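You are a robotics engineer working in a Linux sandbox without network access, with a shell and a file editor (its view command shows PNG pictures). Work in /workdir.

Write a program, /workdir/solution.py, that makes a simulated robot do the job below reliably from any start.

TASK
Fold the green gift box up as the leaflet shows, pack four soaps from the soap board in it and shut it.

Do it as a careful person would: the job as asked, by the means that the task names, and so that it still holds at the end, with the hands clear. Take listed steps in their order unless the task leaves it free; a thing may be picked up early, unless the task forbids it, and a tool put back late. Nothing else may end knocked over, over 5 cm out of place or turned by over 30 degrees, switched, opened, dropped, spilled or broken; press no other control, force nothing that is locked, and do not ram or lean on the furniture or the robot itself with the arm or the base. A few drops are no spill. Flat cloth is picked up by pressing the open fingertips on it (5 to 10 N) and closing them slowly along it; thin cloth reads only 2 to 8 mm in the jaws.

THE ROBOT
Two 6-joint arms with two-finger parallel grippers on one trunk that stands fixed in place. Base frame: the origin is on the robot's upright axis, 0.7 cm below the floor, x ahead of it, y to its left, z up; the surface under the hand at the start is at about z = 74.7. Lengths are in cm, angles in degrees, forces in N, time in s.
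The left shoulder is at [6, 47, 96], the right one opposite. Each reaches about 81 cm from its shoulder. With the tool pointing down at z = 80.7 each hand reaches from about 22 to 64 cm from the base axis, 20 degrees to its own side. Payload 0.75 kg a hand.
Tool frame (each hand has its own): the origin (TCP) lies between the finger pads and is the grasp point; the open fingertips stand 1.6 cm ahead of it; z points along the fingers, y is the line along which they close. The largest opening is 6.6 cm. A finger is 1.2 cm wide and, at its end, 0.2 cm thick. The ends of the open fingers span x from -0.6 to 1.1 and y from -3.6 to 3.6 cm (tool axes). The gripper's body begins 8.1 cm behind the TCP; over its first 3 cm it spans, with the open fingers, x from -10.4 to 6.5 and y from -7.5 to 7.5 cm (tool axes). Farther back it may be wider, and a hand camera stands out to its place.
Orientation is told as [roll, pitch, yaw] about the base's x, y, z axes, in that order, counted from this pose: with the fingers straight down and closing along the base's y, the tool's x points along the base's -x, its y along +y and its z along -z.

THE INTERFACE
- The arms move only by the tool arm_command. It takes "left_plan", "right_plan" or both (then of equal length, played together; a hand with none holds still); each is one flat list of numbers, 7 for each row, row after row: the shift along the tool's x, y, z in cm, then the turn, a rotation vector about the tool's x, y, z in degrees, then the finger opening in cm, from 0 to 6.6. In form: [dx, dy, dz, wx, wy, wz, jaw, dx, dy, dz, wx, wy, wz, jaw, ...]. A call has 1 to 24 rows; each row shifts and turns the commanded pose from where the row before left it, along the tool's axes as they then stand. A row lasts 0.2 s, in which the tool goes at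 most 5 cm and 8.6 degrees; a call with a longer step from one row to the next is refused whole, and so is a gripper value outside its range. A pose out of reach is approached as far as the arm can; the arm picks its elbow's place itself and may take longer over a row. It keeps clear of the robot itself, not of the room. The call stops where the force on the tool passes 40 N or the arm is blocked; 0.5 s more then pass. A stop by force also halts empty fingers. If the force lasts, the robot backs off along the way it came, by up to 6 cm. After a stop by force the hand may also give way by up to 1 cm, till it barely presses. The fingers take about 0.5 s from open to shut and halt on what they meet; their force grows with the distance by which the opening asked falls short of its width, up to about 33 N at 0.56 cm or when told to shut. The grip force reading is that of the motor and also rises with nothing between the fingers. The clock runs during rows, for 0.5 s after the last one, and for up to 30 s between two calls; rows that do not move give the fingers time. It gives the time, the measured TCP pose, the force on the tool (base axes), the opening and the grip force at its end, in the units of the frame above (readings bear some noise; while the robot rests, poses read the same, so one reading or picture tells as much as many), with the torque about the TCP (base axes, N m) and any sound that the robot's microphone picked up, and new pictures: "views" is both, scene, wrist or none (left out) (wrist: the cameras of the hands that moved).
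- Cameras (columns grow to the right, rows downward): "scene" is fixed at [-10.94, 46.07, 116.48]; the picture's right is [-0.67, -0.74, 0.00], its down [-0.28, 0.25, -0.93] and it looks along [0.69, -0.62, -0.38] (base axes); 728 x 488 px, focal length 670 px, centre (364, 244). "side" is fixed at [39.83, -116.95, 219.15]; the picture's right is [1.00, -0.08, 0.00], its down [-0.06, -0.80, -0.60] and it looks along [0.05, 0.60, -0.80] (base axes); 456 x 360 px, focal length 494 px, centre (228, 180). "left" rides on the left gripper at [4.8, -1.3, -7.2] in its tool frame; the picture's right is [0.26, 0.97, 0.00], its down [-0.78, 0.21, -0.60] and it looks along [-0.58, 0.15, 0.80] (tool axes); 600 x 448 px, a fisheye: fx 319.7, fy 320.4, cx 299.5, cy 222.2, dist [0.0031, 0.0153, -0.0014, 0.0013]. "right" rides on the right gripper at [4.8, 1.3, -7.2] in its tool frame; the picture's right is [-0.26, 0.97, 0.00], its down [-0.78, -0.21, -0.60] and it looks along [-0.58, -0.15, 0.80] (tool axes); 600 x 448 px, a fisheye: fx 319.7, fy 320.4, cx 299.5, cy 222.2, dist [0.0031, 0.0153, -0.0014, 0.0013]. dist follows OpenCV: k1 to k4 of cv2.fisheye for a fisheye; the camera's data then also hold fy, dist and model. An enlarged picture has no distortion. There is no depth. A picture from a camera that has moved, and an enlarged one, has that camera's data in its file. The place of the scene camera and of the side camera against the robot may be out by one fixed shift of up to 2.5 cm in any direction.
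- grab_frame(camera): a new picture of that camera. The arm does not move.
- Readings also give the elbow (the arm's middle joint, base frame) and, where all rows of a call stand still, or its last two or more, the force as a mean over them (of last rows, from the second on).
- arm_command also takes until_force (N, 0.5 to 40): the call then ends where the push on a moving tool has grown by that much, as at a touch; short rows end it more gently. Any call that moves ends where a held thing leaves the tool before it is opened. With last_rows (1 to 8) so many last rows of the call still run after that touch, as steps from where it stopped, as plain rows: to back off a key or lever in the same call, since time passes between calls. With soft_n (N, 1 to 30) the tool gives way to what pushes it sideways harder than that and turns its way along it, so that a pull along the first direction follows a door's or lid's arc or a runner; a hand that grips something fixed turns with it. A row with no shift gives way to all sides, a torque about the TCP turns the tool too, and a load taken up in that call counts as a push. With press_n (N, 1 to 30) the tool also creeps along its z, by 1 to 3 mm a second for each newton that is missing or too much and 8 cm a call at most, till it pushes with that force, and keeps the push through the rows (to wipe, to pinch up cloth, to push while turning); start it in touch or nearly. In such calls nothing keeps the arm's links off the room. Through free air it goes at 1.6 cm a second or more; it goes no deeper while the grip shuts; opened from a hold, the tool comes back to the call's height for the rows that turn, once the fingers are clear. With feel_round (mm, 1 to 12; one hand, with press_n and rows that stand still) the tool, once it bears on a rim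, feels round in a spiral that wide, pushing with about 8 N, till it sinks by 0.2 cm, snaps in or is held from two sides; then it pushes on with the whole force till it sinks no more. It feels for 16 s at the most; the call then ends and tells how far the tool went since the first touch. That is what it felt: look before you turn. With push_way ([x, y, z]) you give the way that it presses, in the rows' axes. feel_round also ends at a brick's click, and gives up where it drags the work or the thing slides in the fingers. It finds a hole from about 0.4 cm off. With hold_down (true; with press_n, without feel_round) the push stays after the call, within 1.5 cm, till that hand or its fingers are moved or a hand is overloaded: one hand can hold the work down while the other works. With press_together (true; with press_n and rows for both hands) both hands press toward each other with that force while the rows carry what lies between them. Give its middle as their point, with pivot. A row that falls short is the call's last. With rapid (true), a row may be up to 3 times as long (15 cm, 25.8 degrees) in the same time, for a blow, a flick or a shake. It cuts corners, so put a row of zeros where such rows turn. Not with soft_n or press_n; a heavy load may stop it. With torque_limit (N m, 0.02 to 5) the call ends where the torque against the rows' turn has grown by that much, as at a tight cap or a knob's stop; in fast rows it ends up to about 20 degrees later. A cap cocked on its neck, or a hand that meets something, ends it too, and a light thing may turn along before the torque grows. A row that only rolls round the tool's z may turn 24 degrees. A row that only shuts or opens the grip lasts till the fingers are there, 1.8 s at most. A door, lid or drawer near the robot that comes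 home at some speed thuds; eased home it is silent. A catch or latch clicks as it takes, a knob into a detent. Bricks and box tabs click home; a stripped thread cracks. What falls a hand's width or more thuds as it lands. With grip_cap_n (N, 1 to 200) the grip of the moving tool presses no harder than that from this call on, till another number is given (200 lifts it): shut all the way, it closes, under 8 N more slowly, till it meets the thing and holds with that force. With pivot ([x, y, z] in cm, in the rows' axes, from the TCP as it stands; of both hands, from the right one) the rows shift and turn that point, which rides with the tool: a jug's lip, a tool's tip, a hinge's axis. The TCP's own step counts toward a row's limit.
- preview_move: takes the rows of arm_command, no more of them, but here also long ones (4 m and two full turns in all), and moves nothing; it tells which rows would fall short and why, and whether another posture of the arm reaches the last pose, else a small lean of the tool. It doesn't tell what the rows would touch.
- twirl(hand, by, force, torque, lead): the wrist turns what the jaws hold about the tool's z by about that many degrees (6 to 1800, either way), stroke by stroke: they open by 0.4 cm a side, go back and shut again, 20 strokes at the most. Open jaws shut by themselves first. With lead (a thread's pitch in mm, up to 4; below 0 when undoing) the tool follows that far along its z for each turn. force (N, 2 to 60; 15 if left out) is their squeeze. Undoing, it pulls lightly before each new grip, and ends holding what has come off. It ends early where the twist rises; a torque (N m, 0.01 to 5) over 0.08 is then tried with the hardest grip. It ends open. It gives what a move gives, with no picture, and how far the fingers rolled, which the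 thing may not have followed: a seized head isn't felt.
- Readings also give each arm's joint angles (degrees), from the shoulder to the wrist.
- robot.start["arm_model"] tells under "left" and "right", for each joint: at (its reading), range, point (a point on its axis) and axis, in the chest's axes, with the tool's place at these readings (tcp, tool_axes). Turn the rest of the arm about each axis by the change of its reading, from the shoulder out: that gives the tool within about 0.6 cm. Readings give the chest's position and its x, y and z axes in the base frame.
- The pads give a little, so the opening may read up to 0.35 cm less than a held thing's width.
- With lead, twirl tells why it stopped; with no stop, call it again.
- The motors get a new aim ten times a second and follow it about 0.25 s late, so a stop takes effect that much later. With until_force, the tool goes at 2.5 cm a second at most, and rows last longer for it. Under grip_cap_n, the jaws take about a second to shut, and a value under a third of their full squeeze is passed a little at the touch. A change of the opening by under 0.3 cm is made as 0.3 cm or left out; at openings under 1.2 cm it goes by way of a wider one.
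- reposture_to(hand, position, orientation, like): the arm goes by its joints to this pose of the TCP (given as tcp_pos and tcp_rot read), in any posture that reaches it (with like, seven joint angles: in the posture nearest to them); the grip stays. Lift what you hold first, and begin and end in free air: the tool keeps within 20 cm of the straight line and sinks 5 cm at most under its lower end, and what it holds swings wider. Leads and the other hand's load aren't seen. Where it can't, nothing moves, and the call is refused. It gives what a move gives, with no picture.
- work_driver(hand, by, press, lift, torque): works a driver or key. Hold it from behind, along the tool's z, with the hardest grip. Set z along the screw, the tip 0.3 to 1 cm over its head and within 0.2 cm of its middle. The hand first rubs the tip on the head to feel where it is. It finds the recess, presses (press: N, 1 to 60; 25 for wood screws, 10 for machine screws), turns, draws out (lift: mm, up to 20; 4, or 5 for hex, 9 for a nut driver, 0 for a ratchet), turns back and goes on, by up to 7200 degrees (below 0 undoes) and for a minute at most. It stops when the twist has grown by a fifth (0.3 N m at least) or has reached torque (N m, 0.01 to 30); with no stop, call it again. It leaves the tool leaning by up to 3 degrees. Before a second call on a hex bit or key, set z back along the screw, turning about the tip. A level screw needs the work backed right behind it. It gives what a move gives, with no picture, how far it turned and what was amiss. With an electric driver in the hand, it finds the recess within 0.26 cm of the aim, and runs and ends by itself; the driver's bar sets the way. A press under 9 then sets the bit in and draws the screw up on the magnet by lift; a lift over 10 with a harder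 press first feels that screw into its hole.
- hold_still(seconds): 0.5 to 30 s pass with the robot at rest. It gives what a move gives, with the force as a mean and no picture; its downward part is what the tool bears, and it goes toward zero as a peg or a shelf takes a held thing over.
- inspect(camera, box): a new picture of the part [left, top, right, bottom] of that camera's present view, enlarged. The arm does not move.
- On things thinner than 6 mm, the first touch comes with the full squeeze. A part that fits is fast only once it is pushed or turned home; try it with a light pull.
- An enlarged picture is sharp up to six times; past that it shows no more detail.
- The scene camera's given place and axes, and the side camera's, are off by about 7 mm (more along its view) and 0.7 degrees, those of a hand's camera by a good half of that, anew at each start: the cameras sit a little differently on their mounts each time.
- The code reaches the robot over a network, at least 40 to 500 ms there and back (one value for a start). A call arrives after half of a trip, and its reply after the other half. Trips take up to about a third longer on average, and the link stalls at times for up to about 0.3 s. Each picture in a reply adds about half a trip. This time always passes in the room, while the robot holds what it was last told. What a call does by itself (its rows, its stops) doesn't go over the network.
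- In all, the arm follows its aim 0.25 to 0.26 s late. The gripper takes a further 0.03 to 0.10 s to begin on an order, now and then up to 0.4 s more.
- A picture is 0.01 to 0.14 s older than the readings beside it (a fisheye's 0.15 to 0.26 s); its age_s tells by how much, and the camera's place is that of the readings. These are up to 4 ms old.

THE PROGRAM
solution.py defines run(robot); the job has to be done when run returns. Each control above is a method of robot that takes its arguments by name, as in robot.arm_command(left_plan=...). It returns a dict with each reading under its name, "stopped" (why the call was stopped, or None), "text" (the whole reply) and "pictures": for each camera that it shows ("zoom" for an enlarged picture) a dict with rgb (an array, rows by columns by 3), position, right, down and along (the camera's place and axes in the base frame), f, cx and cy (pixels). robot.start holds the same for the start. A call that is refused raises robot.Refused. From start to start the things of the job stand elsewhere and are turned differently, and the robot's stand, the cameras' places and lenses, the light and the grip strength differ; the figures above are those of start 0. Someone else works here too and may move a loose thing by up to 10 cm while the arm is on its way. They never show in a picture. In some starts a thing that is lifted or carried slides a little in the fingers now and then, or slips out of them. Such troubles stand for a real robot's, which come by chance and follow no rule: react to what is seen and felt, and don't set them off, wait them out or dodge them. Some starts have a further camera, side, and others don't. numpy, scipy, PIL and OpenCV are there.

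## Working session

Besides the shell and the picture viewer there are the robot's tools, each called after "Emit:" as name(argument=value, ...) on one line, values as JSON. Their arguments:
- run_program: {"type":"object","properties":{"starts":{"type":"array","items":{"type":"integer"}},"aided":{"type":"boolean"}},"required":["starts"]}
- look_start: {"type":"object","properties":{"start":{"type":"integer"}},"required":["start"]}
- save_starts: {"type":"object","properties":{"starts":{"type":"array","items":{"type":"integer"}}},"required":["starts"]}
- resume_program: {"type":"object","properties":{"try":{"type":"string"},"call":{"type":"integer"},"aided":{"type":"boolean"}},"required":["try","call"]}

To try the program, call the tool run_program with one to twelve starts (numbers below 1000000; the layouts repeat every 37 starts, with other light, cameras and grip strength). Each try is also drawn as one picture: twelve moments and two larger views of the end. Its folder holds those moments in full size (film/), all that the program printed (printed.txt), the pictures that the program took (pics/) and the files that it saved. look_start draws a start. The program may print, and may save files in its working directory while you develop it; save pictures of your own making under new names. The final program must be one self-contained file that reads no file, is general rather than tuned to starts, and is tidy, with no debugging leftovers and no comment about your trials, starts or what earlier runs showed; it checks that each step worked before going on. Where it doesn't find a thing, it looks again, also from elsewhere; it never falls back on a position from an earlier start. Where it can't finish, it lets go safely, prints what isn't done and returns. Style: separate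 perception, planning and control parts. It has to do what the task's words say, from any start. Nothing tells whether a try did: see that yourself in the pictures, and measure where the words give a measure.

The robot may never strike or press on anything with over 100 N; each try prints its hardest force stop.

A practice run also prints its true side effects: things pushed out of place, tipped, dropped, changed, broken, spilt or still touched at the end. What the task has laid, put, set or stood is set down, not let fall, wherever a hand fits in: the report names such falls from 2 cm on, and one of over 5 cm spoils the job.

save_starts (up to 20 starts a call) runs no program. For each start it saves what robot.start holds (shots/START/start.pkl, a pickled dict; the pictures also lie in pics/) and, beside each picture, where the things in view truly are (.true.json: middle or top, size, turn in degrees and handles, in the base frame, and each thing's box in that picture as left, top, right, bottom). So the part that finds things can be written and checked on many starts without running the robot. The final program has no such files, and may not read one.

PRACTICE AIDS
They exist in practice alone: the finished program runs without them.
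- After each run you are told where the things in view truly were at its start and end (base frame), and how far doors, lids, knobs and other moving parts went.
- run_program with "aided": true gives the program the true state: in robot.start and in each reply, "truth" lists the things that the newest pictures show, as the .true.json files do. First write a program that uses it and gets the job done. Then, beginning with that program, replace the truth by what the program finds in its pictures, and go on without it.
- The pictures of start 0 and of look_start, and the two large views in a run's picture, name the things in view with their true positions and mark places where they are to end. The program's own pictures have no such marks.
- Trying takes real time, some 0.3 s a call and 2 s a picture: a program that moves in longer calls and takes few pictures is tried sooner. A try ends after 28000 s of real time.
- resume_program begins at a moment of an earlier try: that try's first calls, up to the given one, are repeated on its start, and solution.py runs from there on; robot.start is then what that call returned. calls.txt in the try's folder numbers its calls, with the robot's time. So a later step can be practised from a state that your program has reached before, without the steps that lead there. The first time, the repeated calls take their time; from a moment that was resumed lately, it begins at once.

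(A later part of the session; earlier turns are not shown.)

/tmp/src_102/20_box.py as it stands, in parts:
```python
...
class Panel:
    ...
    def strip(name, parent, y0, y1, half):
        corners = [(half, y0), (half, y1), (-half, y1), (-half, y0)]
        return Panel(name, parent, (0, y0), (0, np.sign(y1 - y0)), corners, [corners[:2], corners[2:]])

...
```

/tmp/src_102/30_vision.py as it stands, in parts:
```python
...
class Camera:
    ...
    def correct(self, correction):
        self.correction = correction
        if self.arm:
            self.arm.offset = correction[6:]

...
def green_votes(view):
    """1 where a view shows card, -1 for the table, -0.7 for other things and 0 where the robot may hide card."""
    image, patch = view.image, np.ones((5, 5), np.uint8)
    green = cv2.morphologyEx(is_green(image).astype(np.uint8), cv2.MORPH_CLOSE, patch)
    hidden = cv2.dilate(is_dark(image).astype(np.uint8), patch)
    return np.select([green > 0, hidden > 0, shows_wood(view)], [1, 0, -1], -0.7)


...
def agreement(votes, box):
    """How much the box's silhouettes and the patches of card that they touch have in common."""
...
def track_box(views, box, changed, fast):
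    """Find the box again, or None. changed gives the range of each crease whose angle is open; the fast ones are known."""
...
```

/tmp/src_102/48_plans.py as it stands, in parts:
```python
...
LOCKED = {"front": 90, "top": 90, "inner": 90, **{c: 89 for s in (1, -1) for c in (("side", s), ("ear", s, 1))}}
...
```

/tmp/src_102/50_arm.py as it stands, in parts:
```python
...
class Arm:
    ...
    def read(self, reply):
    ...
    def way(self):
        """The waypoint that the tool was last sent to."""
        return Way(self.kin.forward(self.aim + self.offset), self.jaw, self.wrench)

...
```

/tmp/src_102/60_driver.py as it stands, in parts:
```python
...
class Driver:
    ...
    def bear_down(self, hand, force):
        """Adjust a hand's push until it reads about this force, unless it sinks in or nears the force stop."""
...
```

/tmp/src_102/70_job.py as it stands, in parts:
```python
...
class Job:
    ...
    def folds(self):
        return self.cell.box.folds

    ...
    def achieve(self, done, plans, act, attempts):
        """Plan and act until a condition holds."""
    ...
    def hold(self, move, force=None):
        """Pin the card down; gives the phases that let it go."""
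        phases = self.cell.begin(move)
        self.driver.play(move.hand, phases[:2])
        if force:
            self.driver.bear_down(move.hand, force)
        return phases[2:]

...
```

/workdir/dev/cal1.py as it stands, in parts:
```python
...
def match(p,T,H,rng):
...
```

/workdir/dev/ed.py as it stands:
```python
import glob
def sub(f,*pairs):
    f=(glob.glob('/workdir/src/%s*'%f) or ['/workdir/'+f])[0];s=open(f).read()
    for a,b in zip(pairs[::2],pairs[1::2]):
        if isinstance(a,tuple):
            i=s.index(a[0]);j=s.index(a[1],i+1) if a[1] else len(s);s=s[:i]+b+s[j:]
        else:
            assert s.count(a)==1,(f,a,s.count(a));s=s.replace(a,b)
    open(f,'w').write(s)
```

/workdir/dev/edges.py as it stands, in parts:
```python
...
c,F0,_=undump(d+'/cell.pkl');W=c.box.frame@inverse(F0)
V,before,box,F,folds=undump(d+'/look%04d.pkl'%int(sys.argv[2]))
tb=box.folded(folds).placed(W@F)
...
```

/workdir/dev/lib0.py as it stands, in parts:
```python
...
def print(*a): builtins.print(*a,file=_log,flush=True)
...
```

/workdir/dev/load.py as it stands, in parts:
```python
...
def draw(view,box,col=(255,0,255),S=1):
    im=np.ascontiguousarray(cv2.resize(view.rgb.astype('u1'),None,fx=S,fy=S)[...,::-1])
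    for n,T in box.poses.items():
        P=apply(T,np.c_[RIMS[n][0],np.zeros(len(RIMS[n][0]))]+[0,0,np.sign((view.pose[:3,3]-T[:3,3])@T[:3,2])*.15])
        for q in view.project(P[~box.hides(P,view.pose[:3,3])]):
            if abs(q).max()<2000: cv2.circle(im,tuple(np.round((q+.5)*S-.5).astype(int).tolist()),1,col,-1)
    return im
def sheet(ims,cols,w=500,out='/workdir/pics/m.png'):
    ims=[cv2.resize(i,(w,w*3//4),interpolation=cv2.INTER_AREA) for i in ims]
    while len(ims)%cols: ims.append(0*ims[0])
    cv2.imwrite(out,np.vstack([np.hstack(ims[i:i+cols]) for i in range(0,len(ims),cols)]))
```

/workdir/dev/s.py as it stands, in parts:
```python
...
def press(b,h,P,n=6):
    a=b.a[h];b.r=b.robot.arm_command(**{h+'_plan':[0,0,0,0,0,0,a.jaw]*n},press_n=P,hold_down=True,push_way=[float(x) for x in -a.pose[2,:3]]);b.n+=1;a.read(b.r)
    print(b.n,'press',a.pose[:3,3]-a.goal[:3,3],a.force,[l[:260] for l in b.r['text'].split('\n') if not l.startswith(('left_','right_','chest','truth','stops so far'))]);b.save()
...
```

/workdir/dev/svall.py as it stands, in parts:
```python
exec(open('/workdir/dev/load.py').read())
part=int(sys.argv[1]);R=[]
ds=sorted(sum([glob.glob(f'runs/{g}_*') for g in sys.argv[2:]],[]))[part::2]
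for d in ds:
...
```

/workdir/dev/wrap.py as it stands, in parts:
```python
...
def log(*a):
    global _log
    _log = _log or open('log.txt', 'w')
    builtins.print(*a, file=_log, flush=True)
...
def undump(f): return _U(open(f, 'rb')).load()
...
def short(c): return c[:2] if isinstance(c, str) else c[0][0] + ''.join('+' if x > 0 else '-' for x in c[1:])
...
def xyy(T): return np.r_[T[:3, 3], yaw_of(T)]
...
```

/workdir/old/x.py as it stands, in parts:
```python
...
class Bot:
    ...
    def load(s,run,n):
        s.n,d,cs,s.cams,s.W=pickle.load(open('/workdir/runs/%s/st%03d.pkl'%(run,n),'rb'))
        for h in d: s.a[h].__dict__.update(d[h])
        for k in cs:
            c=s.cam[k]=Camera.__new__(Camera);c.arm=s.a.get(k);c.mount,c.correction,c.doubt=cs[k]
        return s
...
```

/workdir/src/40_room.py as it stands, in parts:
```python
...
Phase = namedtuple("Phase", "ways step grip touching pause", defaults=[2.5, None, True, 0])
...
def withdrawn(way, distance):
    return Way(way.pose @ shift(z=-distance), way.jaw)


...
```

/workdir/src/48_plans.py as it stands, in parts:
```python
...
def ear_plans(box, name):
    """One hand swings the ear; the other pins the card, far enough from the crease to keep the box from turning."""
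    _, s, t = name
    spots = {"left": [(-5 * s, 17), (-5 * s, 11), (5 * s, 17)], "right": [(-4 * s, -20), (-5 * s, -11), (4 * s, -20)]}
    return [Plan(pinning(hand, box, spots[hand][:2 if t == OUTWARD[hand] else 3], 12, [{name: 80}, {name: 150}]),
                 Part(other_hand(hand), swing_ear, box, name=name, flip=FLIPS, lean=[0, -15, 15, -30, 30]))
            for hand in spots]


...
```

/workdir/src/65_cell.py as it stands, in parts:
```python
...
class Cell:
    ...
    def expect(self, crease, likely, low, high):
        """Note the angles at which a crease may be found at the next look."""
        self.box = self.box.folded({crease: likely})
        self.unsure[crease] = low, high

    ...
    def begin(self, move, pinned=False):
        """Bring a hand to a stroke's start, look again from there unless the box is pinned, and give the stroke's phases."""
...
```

```bash
cd /workdir && python3 - <<'P'
import glob,re,collections
C=collections.Counter();S=collections.Counter()
for d in glob.glob('runs/*/log.txt'):
    if int(d[5:8])<87: continue
    cur=None
    for l in open(d):
        if l.startswith('CARRY'):
            cur=(l.split()[2],l[l.index('{'):].strip());got=False
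        elif cur and re.search(r'gap 4\.\d+ /0.0',l) and not got: got=True;C[cur]+=1
        elif 'soap has slipped' in l: S[cur]+=1
for k,v in sorted(C.items()): print(k,v,S[k])
P
```

```text
('left', "{'flip': -1, 'lean': -12}") 11 0
('left', "{'flip': -1, 'lean': -24, 'skew': -20}") 1 0
('left', "{'flip': -1, 'lean': -24}") 2 1
('left', "{'flip': -1, 'lean': -36, 'skew': -20}") 4 0
('left', "{'flip': -1, 'lean': 0}") 85 0
('left', "{'flip': -1, 'lean': 12}") 8 3
('left', "{'flip': -1, 'lean': 24}") 2 0
('left', "{'flip': -1, 'lean': 36}") 1 0
('left', "{'flip': 1, 'lean': -12}") 1 0
('left', "{'flip': 1, 'lean': -24, 'skew': -20}") 1 1
('left', "{'flip': 1, 'lean': -36, 'skew': -20}") 3 0
('left', "{'flip': 1, 'lean': -36, 'skew': -22, 'cant': -11}") 1 0
('left', "{'flip': 1, 'lean': 0}") 102 1
('left', "{'flip': 1, 'lean': 12}") 10 0
('left', "{'flip': 1, 'lean': 24}") 4 0
('left', "{'flip': 1, 'lean': 36, 'skew': 20}") 2 0
('left', "{'flip': 1, 'lean': 36}") 4 0
('right', "{'flip': -1, 'lean': -12}") 12 0
('right', "{'flip': -1, 'lean': -24, 'skew': -20}") 1 0
('right', "{'flip': -1, 'lean': -24}") 6 1
('right', "{'flip': -1, 'lean': -36, 'skew': 22, 'cant': 11}") 1 0
('right', "{'flip': -1, 'lean': -36}") 3 0
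('right', "{'flip': -1, 'lean': 0}") 82 1
('right', "{'flip': -1, 'lean': 12}") 3 0
('right', "{'flip': 1, 'lean': -12}") 6 0
('right', "{'flip': 1, 'lean': -24}") 11 2
('right', "{'flip': 1, 'lean': -36}") 11 0
('right', "{'flip': 1, 'lean': -48, 'skew': 20}") 2 0
('right', "{'flip': 1, 'lean': 0}") 122 0
('right', "{'flip': 1, 'lean': 12}") 2 0
('right', "{'flip': 1, 'lean': 24}") 3 1
```

```bash
cd /workdir && cat src/30_vision.py; grep -n "Phase = " -A2 src/*.py; cat dev/load.py
```

```text
# ======================================================================================
# Perception: cameras
# ======================================================================================

class Camera:
    """A camera's mount, with the corrections that calibration has found.

    The first six corrections shift and turn the camera on its mount; the last six are
    the offsets of the joint encoders of the arm that carries it.
    """

    def __init__(self, picture, arm=None):
        axes = np.array([picture[k] for k in ("right", "down", "along")]).T
        given = pose(Rotation.from_matrix(axes).as_matrix(), picture["position"])
        self.arm = arm
        self.mount = inverse(arm.reading) @ given if arm else given
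        self.gain, self.wood = np.ones(3, np.float32), np.array([150, 135, 105])
        self.correction = self.usual = np.zeros(12)
        self.doubt = np.array([0.3] * 6 + [0.7, 0.5, 0.5, 2.5, 2.5, 2.5] if arm else [1.5] * 3 + [0.6] * 9)

    def on_mount(self):
        return self.mount @ pose(turn(self.correction[3:6]), self.correction[:3])

    def correct(self, correction):
        self.correction = correction
        if self.arm:
            self.arm.offset = correction[6:]

    def settle(self):
        """End the calibration. The joint offsets stay free to follow the arm's flex from look to look."""
        self.usual = self.correction
        self.doubt = np.array([0.01] * 6 + [0.25] * 6 if self.arm else [0.04] * 12)


class View:
    """One picture, with the lens and the place from which it was taken."""

    def __init__(self, camera, picture):
        self.camera = camera
        self.joints = camera.arm.joints.copy() if camera.arm else None
        self.focal = np.array([picture["f"], picture.get("fy", picture["f"])])
        self.size = np.array(picture["rgb"].shape[1::-1])
        self.dist = picture["dist"] if picture.get("model") == "fisheye" else None
        self.centre = np.array([picture["cx"], picture["cy"]]) - (0.5 if self.dist is None else 0)
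        self.rgb = cv2.GaussianBlur(np.asarray(picture["rgb"], np.float32), (0, 0), 0.8)
        self._pose = self._correction = None

    @property
    def pose(self):
        if self._correction is not self.camera.correction:
            arm = self.camera.arm
            carrier = arm.kin.forward(self.joints + arm.offset) if arm else np.eye(4)
            self._pose, self._correction = carrier @ self.camera.on_mount(), self.camera.correction
        return self._pose

    @property
    def image(self):
        """The picture without the camera's colour cast."""
        return self.rgb * self.camera.gain

    def scale(self, point):
        """Pixels to a cm at a point."""
        return self.focal[0] / length(point - self.pose[:3, 3])

    def blot(self, centres, radius):
        """Black out balls that stand in the way."""
        centres = centres[apply(inverse(self.pose), centres)[:, 2] > radius]
        for centre, pixel in zip(centres, np.clip(self.project(centres), -9999, 9999)):
            cv2.circle(self.rgb, (int(pixel[0]), int(pixel[1])), int(radius * self.scale(centre)), (0, 0, 0), -1)

    def blot_finger(self, points):
        """Black out a convex body right before the lens."""
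        pixels = np.clip(self.project(points), -9999, 9999).astype(np.int32)
        cv2.fillConvexPoly(self.rgb, cv2.convexHull(pixels), (0, 0, 0))

    def _radius(self, angle):
        return angle * np.polyval([*self.dist[::-1], 1], angle ** 2)

    def project(self, points):
        local = apply(inverse(self.pose), points)
        if self.dist is None:
            return self.centre + self.focal * local[..., :2] / np.maximum(local[..., 2:], 1e-3)
        angle = np.arctan2(length(local[..., :2]), local[..., 2])
        return self.centre + self.focal * unit(local[..., :2]) * self._radius(angle)[..., None]

    def shows(self, pixels, margin=2):
        inside = ((pixels > margin) & (pixels < self.size - 1 - margin)).all(-1)
        return inside & (length((pixels - self.centre) / self.focal) < 1.08)

    def colours(self, pixels):
        flat = np.asarray(pixels, np.float32).reshape(-1, 2)
        grid = np.resize(flat, (len(flat) // 1024 + 1, 1024, 2))
        found = cv2.remap(self.rgb, grid, None, cv2.INTER_LINEAR).reshape(-1, 3)[:len(flat)]
        return found.reshape(*pixels.shape[:-1], 3) * self.camera.gain * self.shows(pixels)[..., None]

    def sensitivity(self, points, slopes):
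        """How measures with these slopes at these points change with the camera's corrections."""
        T = self.pose
        columns = np.zeros((len(points), 12))
        columns[:, :3] = slopes @ T[:3, :3]
        columns[:, 3:6] = np.radians(np.cross(points - T[:3, 3], slopes)) @ T[:3, :3]
        if self.camera.arm:
            kin, q = self.camera.arm.kin, self.joints + self.camera.arm.offset
            levers = np.radians(np.cross(points - kin.forward(q)[:3, 3], slopes))
            columns[:, 6:] = np.c_[slopes, levers] @ kin.jacobian(q)
        return -columns


def is_green(rgb):
    r, g, b = np.moveaxis(rgb, -1, 0)
    return (g - r > 0.1 * (g + r + 30)) & (g - b > 0.04 * (g + b))


def is_dark(rgb):
    """The robot's own parts, or nothing seen."""
    return (rgb.max(-1) < 75) & ~is_green(rgb)


# ======================================================================================
# Perception: the box
# ======================================================================================

def best_match(votes, margin, points, layers, turns):
    """Where, in cells from the margin, and at which turn points gather most votes, each in its layer; and the mean vote."""
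    rows, columns = np.subtract(votes.shape[:2], 2 * margin)
    best = None, None, -np.inf
    for yaw in turns:
        offsets = np.round(points @ turn(EZ * yaw).T).astype(int) + margin
        score = sum(votes[x:x + rows, y:y + columns, layer] for (x, y, _), layer in zip(offsets, layers)) / len(points)
        if score.max() > best[2]:
            best = np.array(np.unravel_index(score.argmax(), score.shape)), yaw, score.max()
    return best


def search_box(views, box, centre, span, turns):
    """The place within a span of a centre at which the box covers most green, and its score."""
    points = box.placed(np.eye(4)).surface(2.5)
    levels, level_of = np.unique(np.round(points[:, 2] / 1.5), return_inverse=True)
    cells = np.arange(-span - 38, span + 39.0)
    grid = np.stack(np.meshgrid(cells, cells, levels * 1.5, indexing="ij"), -1) + centre
    votes, seen = np.zeros(grid.shape[:3]), np.full(grid.shape[:3], 0.3)
    for view in views:
        rgb = view.colours(view.project(grid))
        votes += np.where(is_green(rgb), 1.0, -0.3) * ~is_dark(rgb)
        seen += ~is_dark(rgb)
    cell, yaw, score = best_match(votes / seen, 38, points, level_of, turns)
    return box.placed(flat_pose(*(cell - span + centre[:2]), yaw, centre[2])), score


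RIMS = {name: panel.rim(0.5) for name, panel in PANELS.items()}
RIM_CREASES = np.vstack([np.tile([c in lineage(name) for c in CREASES], (len(RIMS[name][0]), 1)) for name in PANELS])


def find_steps(view, pixels, ways, reach):
    """How far along each way from each pixel the green ends, where it clearly does."""
    along = np.arange(-reach - 2.5, reach + 2.6, 0.5)
    rgb = view.colours(pixels[:, None] + ways[:, None] * along[:, None])
    green, excess = is_green(rgb), rgb[..., 1] - rgb[..., 0]
    beyond = rgb[:, 10:]
    plain = ~green[:, 10:] & (~is_dark(beyond) | (beyond[..., 0] > 1.35 * beyond[..., 2] + 3))
    drop = (excess[:, 4:-6] - excess[:, 6:-4]) * (green[:, :-10] & plain)
    along = along[5:-5]
    peak = np.clip((drop * (1 - 0.5 * np.abs(along) / reach)).argmax(1), 1, len(along) - 2)
    before, at, after = (drop[np.arange(len(peak)), peak + k] for k in (-1, 0, 1))
    found = (at > 3) & (at >= np.maximum(before, after)) & (np.minimum(before, after) > 0)
    return along[peak] + 0.25 * (before - after) / np.minimum(before - 2 * at + after, -1e-6), found


def find_edges(view, box, reach, wanted):
    """The wanted rim points near which the view shows an edge: index, place, miss (pixels) and its slope."""
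    eye = view.pose[:3, 3]
    points, outward, tangents = [], [], []
    for name, T in box.poses.items():
        places, normals = RIMS[name]
        face = np.sign((eye - T[:3, 3]) @ T[:3, 2]) * CARD / 2
        points.append(apply(T, np.c_[places, np.full(len(places), face)]))
        outward.append(normals @ T[:3, :2].T)
        tangents.append(np.cross(T[:3, 2], outward[-1]))
    points, outward, tangents = (np.vstack(a)[wanted] for a in (points, outward, tangents))
    pixels = view.project(points)
    motion = np.stack([view.project(points + 0.01 * e) - pixels for e in np.eye(3)], -1) / 0.01
    ways = unit(np.einsum("nij,nj->ni", motion, tangents))[:, ::-1] * [1, -1]
    slopes = np.einsum("ni,nij->nj", ways, motion)
    facing = (slopes * outward).sum(1)
    ways, slopes = ways * np.sign(facing)[:, None], slopes * np.sign(facing)[:, None]
    misses, found = find_steps(view, pixels, ways, reach)
    found &= view.shows(pixels) & (np.abs(facing) > 1.5) & ~box.hides(points, eye)
    return np.flatnonzero(wanted)[found], points[found], misses[found], slopes[found]


def box_sensitivity(box, index, points, slopes):
    """How the misses of rim points change with the box's place, its yaw and its creases."""
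    pivots = [(box.frame[:3, 3], EZ)]
    pivots += [(apply(box.poses[c], PANELS[c].pivot), box.poses[c][:3, :3] @ PANELS[c].axis) for c in CREASES]
    turning = np.radians(np.array([np.cross(points - pivot, slopes) @ axis for pivot, axis in pivots]).T)
    turning[:, 1:] *= RIM_CREASES[index]
    return np.c_[slopes, turning]


def rims_beyond(creases):
    return RIM_CREASES[:, [c in creases for c in CREASES]].any(1)


def fit_box(views, box, reaches, loose=None, ignored=(), height_doubt=1e-3):
    """Fit the box's edges and the cameras' corrections to the views.

    loose tells by how many degrees creases may be off; panels beyond the ignored creases
    are left out. Gives the box and the number of edge points that agree with it.
    """
    cameras = list({id(v.camera): v.camera for v in views}.values())
    first = np.r_[box.frame[:3, 3], yaw_of(box.frame), [box.folds[c] for c in CREASES]]
    doubt = np.r_[1.5, 1.5, height_doubt, 6, [(loose or {}).get(c, 1e-3) for c in CREASES]]
    count = len(first)
    state = np.r_[first, np.ravel([c.correction for c in cameras])]
    first = np.r_[first, np.ravel([c.usual for c in cameras])]
    doubt = np.r_[doubt, np.ravel([c.doubt for c in cameras])]
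    for reach in reaches:
        normal, pull, support = np.diag(doubt ** -2.0), (first - state) / doubt ** 2, 0
        for view in views:
            scale = reach if view.camera.arm else max(2.5, reach / 2)
            index, points, misses, slopes = find_edges(view, box, scale, ~rims_beyond(ignored))
            J = np.zeros((len(misses), len(state)))
            J[:, :count] = box_sensitivity(box, index, points, slopes)
            J[:, count + 12 * cameras.index(view.camera) + np.arange(12)] = view.sensitivity(points, slopes)
            weights = 1 / (1 + (4 * misses / scale) ** 2) ** 1.5 / (0.3 * scale) ** 2
            normal += J.T @ (J * weights[:, None])
            pull += J.T @ (misses * weights)
            support += int((np.abs(misses) < 1.5).sum())
        state = state + np.linalg.solve(normal, pull)
        box = Box(flat_pose(*state[:2], state[3], state[2]), dict(zip(CREASES, state[4:count])))
        for camera, correction in zip(cameras, state[count:].reshape(-1, 12)):
            camera.correct(correction)
    return box, support


OUTLINES = {name: panel.outline(1.5) for name, panel in PANELS.items()}


def silhouette(view, box, names=PANELS):
    mask = np.zeros(view.size[::-1], np.uint8)
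    for name in names:
        pixels = np.clip(view.project(apply(box.poses[name], OUTLINES[name])), -5000, 5000)
        cv2.fillPoly(mask, [np.round(pixels * 8).astype(np.int32)], 1, shift=3)
    return mask > 0


def green_votes(view):
    """1 where a view shows card, -1 for the table, -0.7 for other things and 0 where the robot may hide card."""
    image, patch = view.image, np.ones((5, 5), np.uint8)
    green = cv2.morphologyEx(is_green(image).astype(np.uint8), cv2.MORPH_CLOSE, patch)
    hidden = cv2.dilate(is_dark(image).astype(np.uint8), patch)
    return np.select([green > 0, hidden > 0, shows_wood(view)], [1, 0, -1], -0.7)


def cut_edge_shown(view, box, name):
    """How many rim points of a panel a view shows end on: as the brown of the cut, with green on either side."""
    eye, T, (places, normals) = view.pose[:3, 3], box.poses[name], RIMS[name]
    points, outward = places @ T[:3, :2].T + T[:3, 3], normals @ T[:3, :2].T
    rgb = view.colours(view.project(points[:, None] + np.outer([0, -0.5, 0.5], T[:3, 2])))
    brown = ((unit(eye - points) * outward).sum(1) > 0.6) & (rgb[:, 0, 0] > rgb[:, 0, 1])
    return (is_green(rgb[brown, 1:]).mean(1) ** 2) @ ~box.hides((points + 0.2 * outward)[brown], eye)


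def read_crease(votes, box, spans, crease, partner=None):
    """The box with that angle of one crease at which silhouette and edges agree best with the views.

    A partner is a parallel crease farther out that opens as much as this one closes.
    """
    moving = [name for name in PANELS if crease in lineage(name)]
    pivot, axis = apply(box.poses[crease], PANELS[crease].pivot), box.poses[crease][:3, :3] @ PANELS[crease].axis
    guesses = [box.folded({crease: angle}) for angle in np.arange(spans[crease][0], spans[crease][1] + 1, 2.0)]
    if partner:
        both = box.folds[crease] + box.folds[partner]
        guesses = [guess.folded({partner: np.clip(both - guess.folds[crease], *spans[partner])}) for guess in guesses]
    scores = np.array([-abs(guess.folds[crease] - box.folds[crease]) / 20 for guess in guesses])
    for view, vote in votes.items():
        vote, scale = vote * ~silhouette(view, box, set(PANELS) - set(moving)), view.scale(pivot)
        for i, guess in enumerate(guesses):
            edges = find_edges(view, guess, max(1.5, 0.2 * scale), rims_beyond([crease]))[1]
            scores[i] += vote[silhouette(view, guess, moving)].sum() / scale ** 2
            scores[i] += 0.3 * (length(np.cross(edges - pivot, axis)) > 0.5).sum()
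            scores[i] += 2 * sum(cut_edge_shown(view, guess, name) for name in moving)
    return guesses[scores.argmax()]


def agreement(votes, box):
    """How much the box's silhouettes and the patches of card that they touch have in common."""
    common, either = 0, 100
    for view, vote in votes.items():
        mask, patches = silhouette(view, box), ndimage.label(vote > 0)[0]
        touched = np.isin(patches, np.unique(patches[mask])) & (vote > 0)
        common += (touched & mask).sum()
        either += (touched | mask & (vote == -1)).sum()
    return common / either


def disagrees(view, box):
    seen = green_votes(view)[silhouette(view, box)]
    return (seen == -1).sum() > 0.08 * (seen != 0).sum() + 300


Sighting = namedtuple("Sighting", "support agreement box corrections")


def refine_box(votes, guess, leading, changed, fast):
    """Fit a guess to the views, and its place first of all to the leading ones."""
    loose = {c: 2.5 for c in CREASES if c in changed or (guess.folds[c] > 4 and c not in ("top", *fast))}
    singles = [(crease,) for crease in changed]
    pairs = [pair for pair in (("back", "lid"), ("front", "inner")) if set(pair) <= set(changed)]
    for _ in range(3):
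        before = guess.frame
        guess, _ = fit_box(leading, guess, (30, 18, 10, 6), ignored=changed)
        for creases in singles + (pairs + singles) * (len(singles) > 1):
            guess = read_crease(votes, guess, changed, *creases)
        guess, support = fit_box(list(votes), guess, (8, 5, 3, 3), loose)
        if separation(before, guess.frame)[0] < 0.3:
            break
    found = Sighting(support, agreement(votes, guess), guess, {view.camera: view.camera.correction for view in votes})
    for camera in found.corrections:
        camera.correct(camera.usual)
    return found


def track_box(views, box, changed, fast):
    """Find the box again, or None. changed gives the range of each crease whose angle is open; the fast ones are known."""
    votes = {view: green_votes(view) for view in views}
    fixed = [view for view in views if not view.camera.arm]
    found = [refine_box(votes, box, leading, changed, fast) for leading in (views, fixed)]
    if min(one.agreement for one in found) < 0.96 or separation(found[0].box.frame, found[1].box.frame)[0] > 0.5:
        halfway = box.folded({crease: np.mean(span) for crease, span in changed.items()})
        guesses = [search_box(views, guess, box.frame[:3, 3], 16, yaw_of(box.frame) + np.arange(-100, 101, 4))[0]
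                   for guess in (box, halfway)] + [halfway]
        found += [refine_box(votes, guess, views, changed, fast) for guess in guesses[:3 if changed else 1]]
    best = max(found, key=lambda one: one.support * max(0, one.agreement - 0.85))
    if best.support < 25 or best.agreement < 0.9:
        return None
    for camera, correction in best.corrections.items():
        camera.correct(correction)
    return best.box


def aim_camera(view, blank, most=50):
    """Shift a fixed camera across its view until the blank's silhouette covers most card."""
    votes = np.pad(green_votes(view), most).astype(np.float32)
    scores = cv2.matchTemplate(votes, silhouette(view, blank).astype(np.float32), cv2.TM_CCORR).T.ravel()
    offsets = np.array(list(product(range(-most, most + 1), repeat=2)))
    offset = offsets[np.argmax(scores - 5 * length(offsets))] / view.scale(blank.frame[:3, 3])
    view.camera.correct(view.camera.correction - np.pad(offset, (0, 10)))


def find_blank(views, centre, span):
    """Find the flat blank and calibrate the cameras on it, or None. Its edges tell which way round it lies."""
    def calibrate(guess):
        for view in views:
            view.camera.correct(view.camera.usual)
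        guess, _ = fit_box(views, guess, (50, 40, 30, 20), height_doubt=1.0)
        for view in views:
            if not view.camera.arm:
                aim_camera(view, guess)
        return fit_box(views, guess, (20, 12, 8, 4, 3, 3), height_doubt=1.0)

    for _ in range(2):
        one, score = search_box(views, Box(np.eye(4)), centre, span, np.arange(0, 360, 4.0))
        balance_colours(views, one)
    if score < 0.5:
        return None
    other, _ = search_box(views, one, one.frame[:3, 3], 18, yaw_of(one.frame) + np.arange(168, 193, 4))
    return calibrate(max(one, other, key=lambda guess: calibrate(guess)[1]))[0]


src/40_room.py:51:Phase = namedtuple("Phase", "ways step grip touching pause", defaults=[2.5, None, True, 0])
src/40_room.py-52-
src/40_room.py-53-
import glob,pickle,json,sys,time
for f in sorted(glob.glob('/workdir/src/*.py')): exec(compile(open(f).read(),f,'exec'))
exec(open("/workdir/dev/wrap.py").read())
np.set_printoptions(precision=2,suppress=True,linewidth=200)
def draw(view,box,col=(255,0,255),S=1):
    im=np.ascontiguousarray(cv2.resize(view.rgb.astype('u1'),None,fx=S,fy=S)[...,::-1])
    for n,T in box.poses.items():
        P=apply(T,np.c_[RIMS[n][0],np.zeros(len(RIMS[n][0]))]+[0,0,np.sign((view.pose[:3,3]-T[:3,3])@T[:3,2])*.15])
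        for q in view.project(P[~box.hides(P,view.pose[:3,3])]):
            if abs(q).max()<2000: cv2.circle(im,tuple(np.round((q+.5)*S-.5).astype(int).tolist()),1,col,-1)
    return im
def sheet(ims,cols,w=500,out='/workdir/pics/m.png'):
    ims=[cv2.resize(i,(w,w*3//4),interpolation=cv2.INTER_AREA) for i in ims]
    while len(ims)%cols: ims.append(0*ims[0])
    cv2.imwrite(out,np.vstack([np.hstack(ims[i:i+cols]) for i in range(0,len(ims),cols)]))
```

```bash
cd /workdir && cp -r src old/src_103b 2>/dev/null; python3 - <<'P'
import sys; sys.path.insert(0,'dev')
from ed import sub
sub('37','pink[near].sum() > 0.03 * wrapper','pink[near].sum() > 0.012 * wrapper')
sub('45','Phase([withdrawn(way(start, 4), 8), way(start, 4)], touching=False)','Phase([withdrawn(way(start, 4), 8), way(start, 4)], 1, touching=False)',
 'Phase([withdrawn(way(start, 5), 7), way(start, 5)], touching=False)','Phase([withdrawn(way(start, 5), 7), way(start, 5)], 1, touching=False)',
 'Phase([withdrawn(loose, 8), loose], touching=False)','Phase([withdrawn(loose, 8), loose], 1, touching=False)')
sub('70','''                    driver.bear_down(press.hand, force)
                    driver.pinch''','''                    driver.bear_down(press.hand, force)
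                if driver.clicks < enough:
                    driver.pinch''',
 'self.achieve(done, packing_plans, act, 12)','self.achieve(done, packing_plans, act, 20)')
P
cat > dev/earlook.py <<'P'
exec(open('/workdir/dev/load.py').read())
part=int(sys.argv[1])
for d in sorted(sum([glob.glob(f'runs/{g}_*') for g in sys.argv[2:]],[]))[part::2]:
    L=open(d+'/log.txt').read().split('\n');o=[];name=None
    for l in L:
        if l.startswith('BEGIN'): name=eval(l[l.index('{'):])['name'] if 'swing_ear' in l else None
        elif name and re.match(r'LOOK \d',l):
            n=int(l.split()[1]);V,(b,un),box,F,folds=undump(d+'/look%04d.pkl'%n)
            for v in V: v.camera.correct(v.camera.usual)
            r=track_box(V,b,{name:(-50,b.folds[name]+15)},())
            o.append('%d:%.0f/%.0f/%s'%(n,folds[name],box.folds[name]-folds[name],'X' if r is None else '%.0f'%(r.folds[name]-folds[name])));name=None
    print(d[5:],*o,flush=True)
P
for p in 0 1; do OMP_NUM_THREADS=1 timeout 550 python3 dev/earlook.py $p 103 102 > /tmp/el$p.txt 2>&1 & done; wait; cat /tmp/el0.txt /tmp/el1.txt
```

```text
102_start100 339:-18/3/0 364:-14/3/-1 392:-10/-4/0 416:-18/20/4
102_start103 297:-18/6/7 349:-17/1/-1 375:-11/-2/0 402:-11/-0/-1
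102_start108 318:-24/0/1 344:-12/1/0 370:-12/1/-0 411:-24/1/2
102_start110 243:-20/-0/-0 268:-12/0/1 305:-20/0/3 345:-12/1/-0
102_start127 327:-17/8/23 367:-17/1/11 393:-12/-0/-0 432:-12/-1/-0
102_start93 294:-22/0/1 319:-10/0/0 357:-22/5/1 397:-10/-0/-0 423:80/-0/-1 446:80/-0/1
103_start105 288:-33/34/1 327:-28/-3/-5 352:-7/1/0 389:-33/4/1 429:-7/-0/-1
103_start109 251:-10/0/0 276:-0/-0/0 300:-0/-0/0 351:-10/3/-0
103_start112 242:-14/-0/-1 268:-6/-1/0 306:-14/2/3 345:-6/0/-2
103_start114 270:-25/8/1 294:-24/2/1 319:81/-1/-2 344:-16/2/10 384:-11/-3/-0 409:82/-1/-1
103_start138 269:-16/0/1 294:-8/1/0 318:-8/-0/-1 342:79/-0/1 367:80/-1/-1 404:-16/4/5
103_start97 314:-11/-2/1 339:-10/1/2 365:-1/1/1 390:-1/-1/-1
102_start1027 423:-6/0/4 448:-15/1/-0 487:8/-11/5 526:-15/-0/-1 550:80/-0/0 575:82/-0/-0
102_start106 297:-30/1/1 321:-14/3/-0 345:-14/0/-1 369:79/-2/-1 393:82/-2/-0 431:-29/0/7
102_start109 284:-1/1/1 307:-1/2/0 332:-1/-0/-1 370:-1/4/3 394:84/-3/-0
102_start124 284:-25/0/0 310:-24/-0/0 335:83/-4/-1 360:-12/2/0 384:-12/0/0
102_start92 304:-36/7/2 328:-9/-2/-1 355:-13/-1/-1 382:78/-1/-0 405:80/-1/-0 445:-35/-0/-0
102_start96 259:-12/0/16 284:-9/9/-0 335:-11/-0/0 360:-8/-0/0
103_start107 254:-24/1/2 278:-12/-2/-0 317:-23/1/0 343:-12/0/-0
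103_start111 282:-16/1/2 307:-16/5/3 332:-10/2/0 371:-10/-0/-0
103_start113 256:-12/1/-1 282:-12/0/1 320:-12/5/0 347:-12/1/2 372:80/-0/0
103_start120 271:-23/1/-1 297:-16/2/-2 324:-16/2/1 348:62/-4/-4 386:-23/2/-0
103_start146 263:-34/0/0 287:-11/0/0 312:-10/-0/0 351:-34/1/1
103_start98 272:-18/0/0 297:-5/2/0 322:-5/-0/1 347:81/-1/-1 371:81/-1/-1 397:-18/1/6
```

```bash
cd /workdir && sed -i 's/{name:(-50,b.folds\[name\]+15)}/{name:(b.folds[name]-40,b.folds[name])}/' dev/earlook.py && for p in 0 1; do OMP_NUM_THREADS=1 timeout 550 python3 dev/earlook.py $p 103 102 > /tmp/el$p.txt 2>&1 & done; wait; python3 - <<'P'
import re
t=open('/tmp/el0.txt').read()+open('/tmp/el1.txt').read()
R=re.findall(r'(\d+):(-?\d+)/(-?\d+)/(-?\w+)',t);print(len(R),[r for r in R if r[3]=='X' or max(abs(int(r[2])),abs(int(r[3])))>4])
P
```

```text
115 [('416', '-18', '20', '4'), ('297', '-18', '6', '3'), ('327', '-17', '8', '4'), ('357', '-22', '5', '1'), ('288', '-33', '34', '1'), ('327', '-28', '-3', '-5'), ('270', '-25', '8', '-0'), ('487', '8', '-11', '-9'), ('304', '-36', '7', '1'), ('284', '-9', '9', '-0'), ('307', '-16', '5', '3'), ('320', '-12', '5', '-0')]
```

```bash
cd /workdir && python3 - <<'P'
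import sys; sys.path.insert(0,'dev')
from ed import sub
sub('70','''            release = self.hold(holder, 10)
            phases = self.cell.begin(swing)
''','''            release, angle = self.hold(holder, 10), self.folds[name]
            self.cell.expect(name, angle, angle - 40, angle)
            phases = self.cell.begin(swing)
''')
P
cat dev/look.py; grep -B8 -A3 "LOOK FAILED" runs/103_start107/log.txt | cut -c1-170; grep -B8 -A3 "LOOK FAILED" runs/103_start98/log.txt | cut -c1-170; grep -c "LOOK FAILED" runs/{095,096,102,103}*/log.txt | grep -v ":0"; python3 dev/look.py 103_start107 709
```

```text
exec(open('/workdir/dev/load.py').read())
# python3 dev/look.py RUN N [N..] [-o] [-w400]
d=glob.glob('/workdir/runs/%s*'%sys.argv[1])[0];ims=[];w=500
for n in sys.argv[2:]:
    if n[:2]=='-w': w=int(n[2:])
    if n[0]=='-': continue
    V,before,box,F,folds=undump(d+'/look%04d.pkl'%int(n))
    ims+=[draw(v,box) if '-o' in sys.argv else np.ascontiguousarray(v.rgb.astype('u1')[...,::-1]) for v in V]
sheet(ims,min(3,len(ims)),w)
  698 l at [-4.5  0.   8.7] e [-0.5  0.  -0.5] F [-3 11  1] gap 0.0 /0.0 21.8 B=[33.9 -9.2  0.8]
  699 l at [-4.5  0.   8.7] e [-0.5  0.  -0.5] F [-4 11  0] gap 0.0 /0.0 22.0 
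LOOK 702 [33.9 -9.4  0.8] [-0.1 -0.   0.4] 1s
  703 l at [-4.2 -0.2  1.9] e [-0.2 -0.2  0.1] F [ 1 -1  2] gap 0.0 /0.0 21.5 
  704 l at [-4.3  0.1  0.1] e [-0.3  0.1 -0.1] F [  4 -10  13] gap 0.0 /0.0 21.7 B=[33.8 -9.2  1. ]
  705 l at [-4.3  0.3  0.1] e [-0.3  0.3 -0.1] F [  8 -20  18] gap 0.0 /0.0 22.1 B=[33.8 -9.   0.6]
BEGIN 705 right raise_back {'s': -1, 'flip': 1, 'lean': 0}
  706 r at [ -6.8 -24.2   9. ] e [ 0.2 -0.1  0.1] F [ 1 -1  4] gap 4.97 /5.0 0.0 B=[33.8 -9.   0.4]
LOOK FAILED
LOOK 709 [33.9 -9.4  0.8] [-0.  -0.2  0.7] 1s
RECOVER 709 <run_path>.Upset: the box is not as expected
  710 l at [-4.6  0.9  0.4] e [-0.2  0.6 -0.9] F [ 4 -7 -3] gap 1.56 /1.5 0.1 B=[33.7 -9.   0.3]
  973 r at [ -8.1 -19.6  27.3] e [-0.2  0.3 -0. ] F [ 1  1 -4] gap 6.45 /6.6 0.1 
  974 r at [-12.7 -25.6  30.5] e [-0.1  0.2  0. ] F [ 1  0 -5] gap 6.45 /6.6 0.1 
LOOK 976 [ 37.7 -18.5  10. ] [0.  0.1 0.2] 1s
SOAPS 976 [ 4.3  2.4  0.2 -0. ][0.  0.  0.1] [-3.9 -3.3  0.3 -0. ][0.1 0.1 0.2] [ 4.2 -3.2  0.1 -0. ][-0.   0.2  0. ] [-3.9  2.3  0.3 -0. ][ 0.1 -0.   0.2] 9s
STEP 14 976 shut the lid [] real 3383
PREPARE 976
BEGIN 976 left press_ridge {'u': 4, 'flip': 1, 'lean': 50, 'force': 16}
  977 l at [ 3.6  9.2 12.2] e [-0.4 -0.2 -0.3] F [-3  8  2] gap 0.0 /0.0 25.8 
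LOOK FAILED
LOOK 980 [ 37.7 -18.5  10. ] [0.  0.1 0.3] 1s
RECOVER 980 <run_path>.Upset: the box is not as expected
  981 l at [ 3.4 65.2 30.7] e [0.  0.3 0.2] F [ 7 -1  1] gap 6.59 /6.6 0.1 
runs/095_start89/log.txt:5
runs/096_start78/log.txt:1
runs/102_start127/log.txt:1
runs/103_start107/log.txt:1
runs/103_start98/log.txt:1
```

View /workdir/pics/m.png

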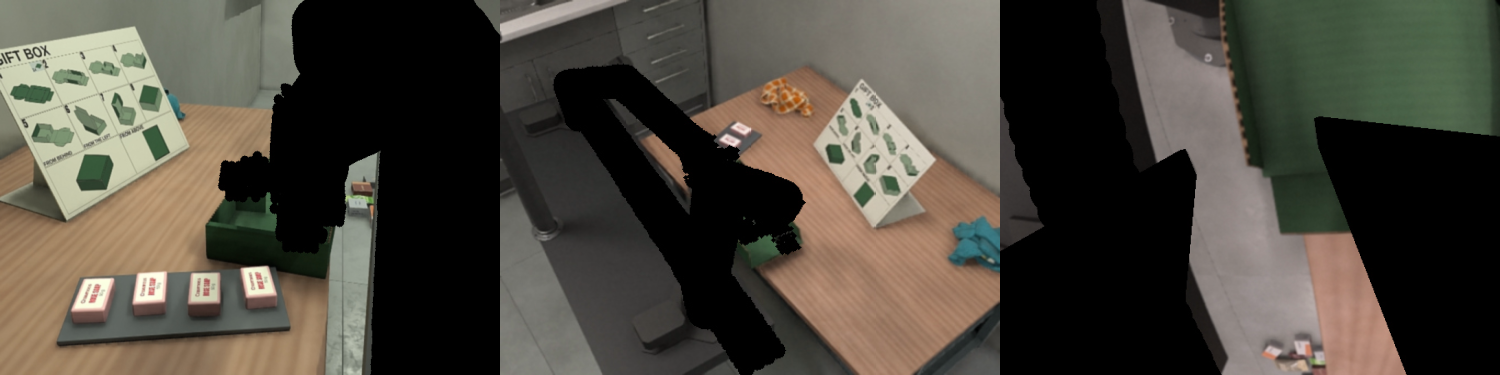

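```bash
cd /workdir && cat > /tmp/lf.py <<'P'
exec(open('/workdir/dev/load.py').read())
_r=refine_box
def refine_box(votes,*a):
    f=_r(votes,*a)
    for c,k in f.corrections.items(): c.correct(k)
    print('  ',f.support,'%.3f'%f.agreement,xyy(f.box.frame).round(1),['%.2f'%agreement({v:w},f.box) for v,w in votes.items()])
    for c in f.corrections: c.correct(c.usual)
    return f
ims=[]
for d,n in (('103_start107',709),('103_start98',980)):
    V,(b,un),box,F,folds=undump('runs/'+d+'/look%04d.pkl'%n)
    print(d,un,{short(c):(round(a),round(folds.get(c,-999))) for c,a in b.folds.items()})
    for v in V: v.camera.correct(v.camera.usual)
    r=track_box(V,b,un,tuple(LOCKED)); print(r and xyy(r.frame))
    ims+=[draw(v,b) for v in V][-2:]+[cv2.cvtColor(((green_votes(V[-1])+1)*127).astype('u1'),cv2.COLOR_GRAY2BGR)]
sheet(ims,3)
P
python3 /tmp/lf.py
```

```text
103_start107 {} {'fr': (90, 90), 'to': (90, 76), 'in': (90, 103), 'ba': (0, 0), 'li': (0, 0), 'fl': (60, 56), 's-': (89, 89), 'w-': (99, 98), 'e--': (84, 87), 'e-+': (89, 90), 's+': (89, 89), 'w+': (90, 90), 'e+-': (89, 86), 'e++': (89, 90)}
   23 0.989 [33.8 -9.5 74.2  0.7] ['0.99', '0.87', '0.99']
   25 0.998 [33.8 -9.5 74.2  0.5] ['0.99', '0.89', '1.00']
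[33.79 -9.53 74.21  0.47]
103_start98 {} {'fr': (90, 90), 'to': (90, 78), 'in': (90, 102), 'ba': (35, 37), 'li': (2, 0), 'fl': (51, 54), 's-': (89, 89), 'w-': (87, 88), 'e--': (89, 88), 'e-+': (89, 90), 's+': (89, 89), 'w+': (95, 96), 'e+-': (85, 85), 'e++': (89, 90)}
   178 0.841 [ 37.8 -18.6  73.9   9.9] ['0.94', '0.93', '0.81']
   174 0.840 [ 37.8 -18.6  73.9  10. ] ['0.94', '0.93', '0.81']
   184 0.841 [ 37.8 -18.6  73.9   9.9] ['0.94', '0.93', '0.81']
None
```

View /workdir/pics/m.png

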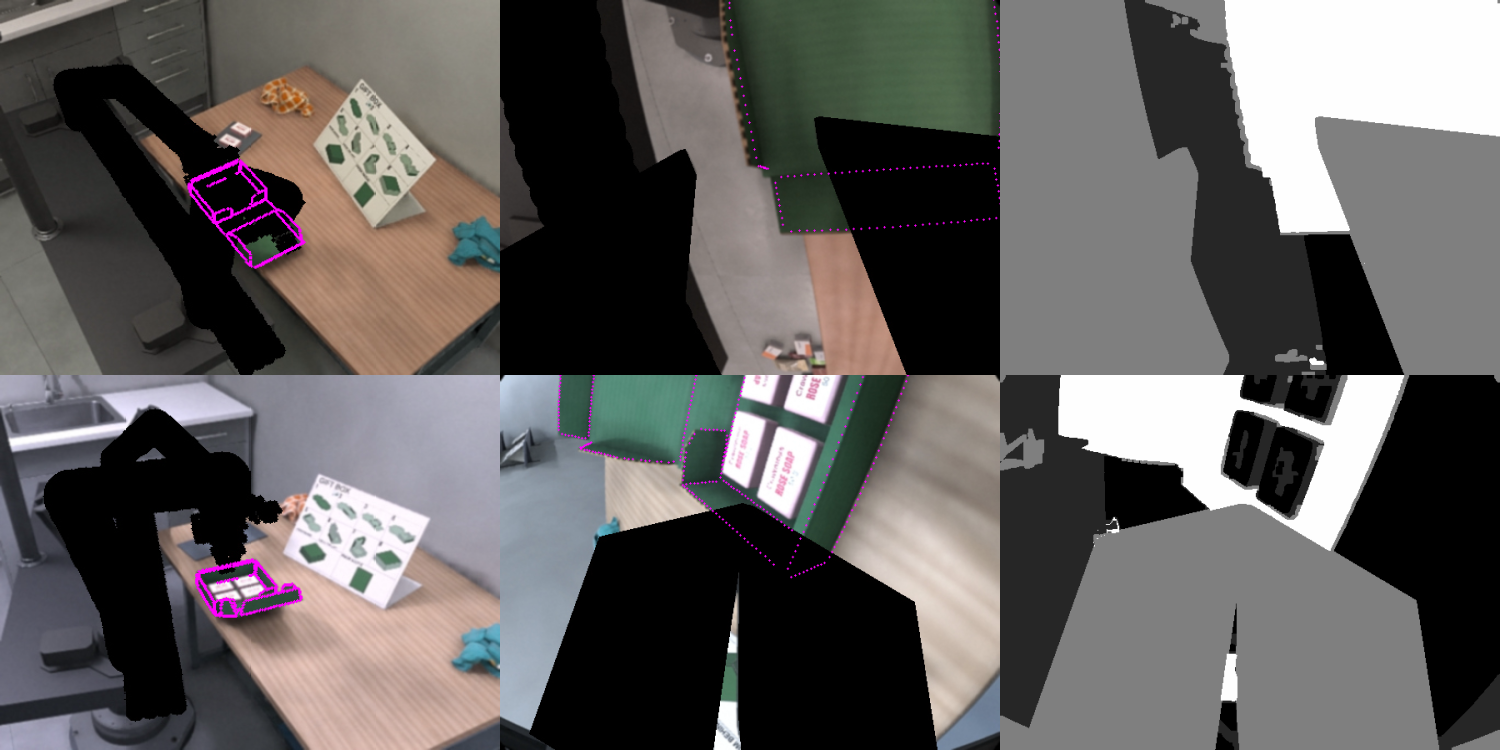

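```bash
cd /workdir && cat src/35_table.py; sed -n 1,129p src/20_box.py | grep -n "floor"
```

```text
# ======================================================================================
# Perception: the table and what stands on it
# ======================================================================================

MAP_CORNER, MAP_SHAPE = np.array([0, -95, 0]), (96, 181, 36)
LEAFLET, LEAFLET_SLOPE = np.array([19.3, 42.0, 26.5]), 1.9


def tint(rgb):
    """Red and blue against green, which shade does not change."""
    return np.log((rgb[..., [0, 2]] + 2) / (rgb[..., [1]] + 2))


def off_blank(points):
    """How far points in the box's frame lie outside the flat blank."""
    return np.min([panel.outside(points) for panel in PANELS.values()], 0)


def balance_colours(views, blank):
    """Set each camera's gains so that table and card lie alike on either side of the test for green."""
    def samples(camera, points):
        rgb = np.vstack([view.colours(view.project(apply(blank.frame, points))) for view in views if view.camera is camera])
        return rgb[~is_dark(rgb)]

    grid = np.array(list(product(range(-20, 21), range(-39, 25), (0,))))
    for camera in {view.camera for view in views}:
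        wood, card = samples(camera, grid[np.abs(off_blank(grid) - 3) < 1]), samples(camera, grid[off_blank(grid) < -1])
        divide = np.median(tint(card)[:, 0]) + 0.3 if len(card) else np.inf
        wood = wood[tint(wood)[:, 0] > divide]
        if min(len(wood), len(card)) >= 30:
            red, blue = np.exp([-0.2, -0.25] - (np.median(tint(wood), 0) + np.median(tint(card), 0)) / 2)
            camera.gain *= np.float32([red, 1, blue])
            camera.wood = np.median(wood / wood[:, [1]], 0) * np.median(wood[:, 1]) * [red, 1, blue]


def shows_wood(view):
    image, wood = cv2.GaussianBlur(view.image, (0, 0), 1.0), view.camera.wood
    mask = (length((tint(image) - tint(wood)) / [0.09, 0.13]) < 1) & (image[..., 1] > 0.38 * wood[1])
    return cv2.morphologyEx(mask.astype(np.uint8), cv2.MORPH_OPEN, np.ones((7, 7), np.uint8)) > 0


def carve(views, masks, points):
    """How many views show their mask through each point."""
    count = np.zeros(points.shape[:-1], int)
    for view, mask in zip(views, masks):
        pixels = view.project(points)
        columns, rows = np.moveaxis(np.clip(np.round(pixels), 0, view.size - 1).astype(int), -1, 0)
        count += mask[rows, columns] & view.shows(pixels)
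    return count


def with_leaflet(heights, bareness):
    """The heights with the leaflet's slope put in. It is the one tall thing; being hollow, it is found by its foot."""
    foot = [(x, y, 0) for x in (1, 2, 4, 7) for y in range(-20, 21, 2)]
    around = [(x, y, 0) for x in (-1, -2, -4) for y in range(-22, 23, 2)] + list(product(range(7), (-23, -22, 22, 23), (0,)))
    votes = np.pad(np.stack([-bareness, bareness], -1), ((25, 25), (25, 25), (0, 0)))
    cell, yaw, score = best_match(votes, 25, np.array(foot + around), [0] * len(foot) + [1] * len(around), range(-80, 81, 2))
    if score < 0.45:
        return heights
    cells = np.stack([*np.indices(heights.shape), 0 * heights], -1)
    depth, aside, _ = np.moveaxis(apply(inverse(flat_pose(*cell, yaw)), cells), -1, 0)
    slope = np.clip(LEAFLET_SLOPE * (depth + 0.8), 0, LEAFLET[2] + 1)
    return np.where((depth > -1.5) & (np.abs(aside) < LEAFLET[1] / 2 + 1), slope, np.minimum(heights, 9))


def hull_of(mask):
    corners = cv2.convexHull(np.argwhere(ndimage.binary_opening(mask, iterations=2))[:, ::-1].astype(np.int32))
    return cv2.fillConvexPoly(np.zeros(mask.shape, np.uint8), corners, 1) > 0


def map_table(views, blank):
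    """Maps, in cells of 1 cm, of where the table is and of how high things may stand on it.

    Seen from outside, the table's wooden edge passes for more table; near the rim, nearly all views have to agree.
    """
    cells = np.moveaxis(np.indices((*MAP_SHAPE[:2], 28)), 0, -1) + MAP_CORNER + EZ * (blank.frame[2, 3] - CARD / 2)
    woods = [shows_wood(view) for view in views]
    grounds = [wood | ndimage.binary_dilation(silhouette(view, blank) & is_green(view.image), iterations=4)
               for view, wood in zip(views, woods)]
    clear = carve(views, grounds, cells)
    covered = carve(views, [~ground & ~is_dark(view.image) for view, ground in zip(views, grounds)], cells[:, :, 0])
    free = clear > (covered[..., None] > 1)
    patches, _ = ndimage.label(ndimage.binary_opening(free[..., 0], iterations=2))
    bare = (patches == np.bincount(patches[patches > 0]).argmax()) & (carve(views, woods, cells[:, :, 0]) > 1)
    top = hull_of(bare)
    support = hull_of(bare & (clear[..., 0] > 6 * covered) | (ndimage.distance_transform_edt(top) > 4))
    in_sight = ndimage.binary_erosion(top, iterations=2) & (cells[:, :, 0, 0] > 20)
    heights = np.where(free.any(-1), free.argmax(-1), free.shape[-1]) * in_sight
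    rims = ndimage.binary_dilation(heights > 0, iterations=3, mask=(covered > clear[..., 0]) & in_sight)
    heights = np.maximum(heights, rims)
    heights = with_leaflet(heights, top * (clear[..., 0] - covered) / (clear[..., 0] + covered + 0.5))
    return support, heights * (off_blank(apply(inverse(blank.frame), cells[:, :, 0])) > 0.8)


4:# The box's frame is in the middle of its floor: x runs along the front wall, y towards it.
69:        Panel("floor", None, (0, 0), (0, 1), mirrored([(SIDE_X, -FRONT_Y), (SIDE_X, FRONT_Y)]), []),
70:        strip("front", "floor", FRONT_Y, top, 9.8),
73:        strip("back", "floor", -FRONT_Y, -top, 9.6),
81:        panels.append(Panel(("side", s), "floor", (s * SIDE_X, 0), (s, 0), side * [s, 1]))
88:CREASES = [name for name in PANELS if name != "floor"]
92:    """The creases between the floor and a panel."""
93:    return [] if name == "floor" else [name] + lineage(PANELS[name].parent)
102:        self.poses = {"floor": frame}
```

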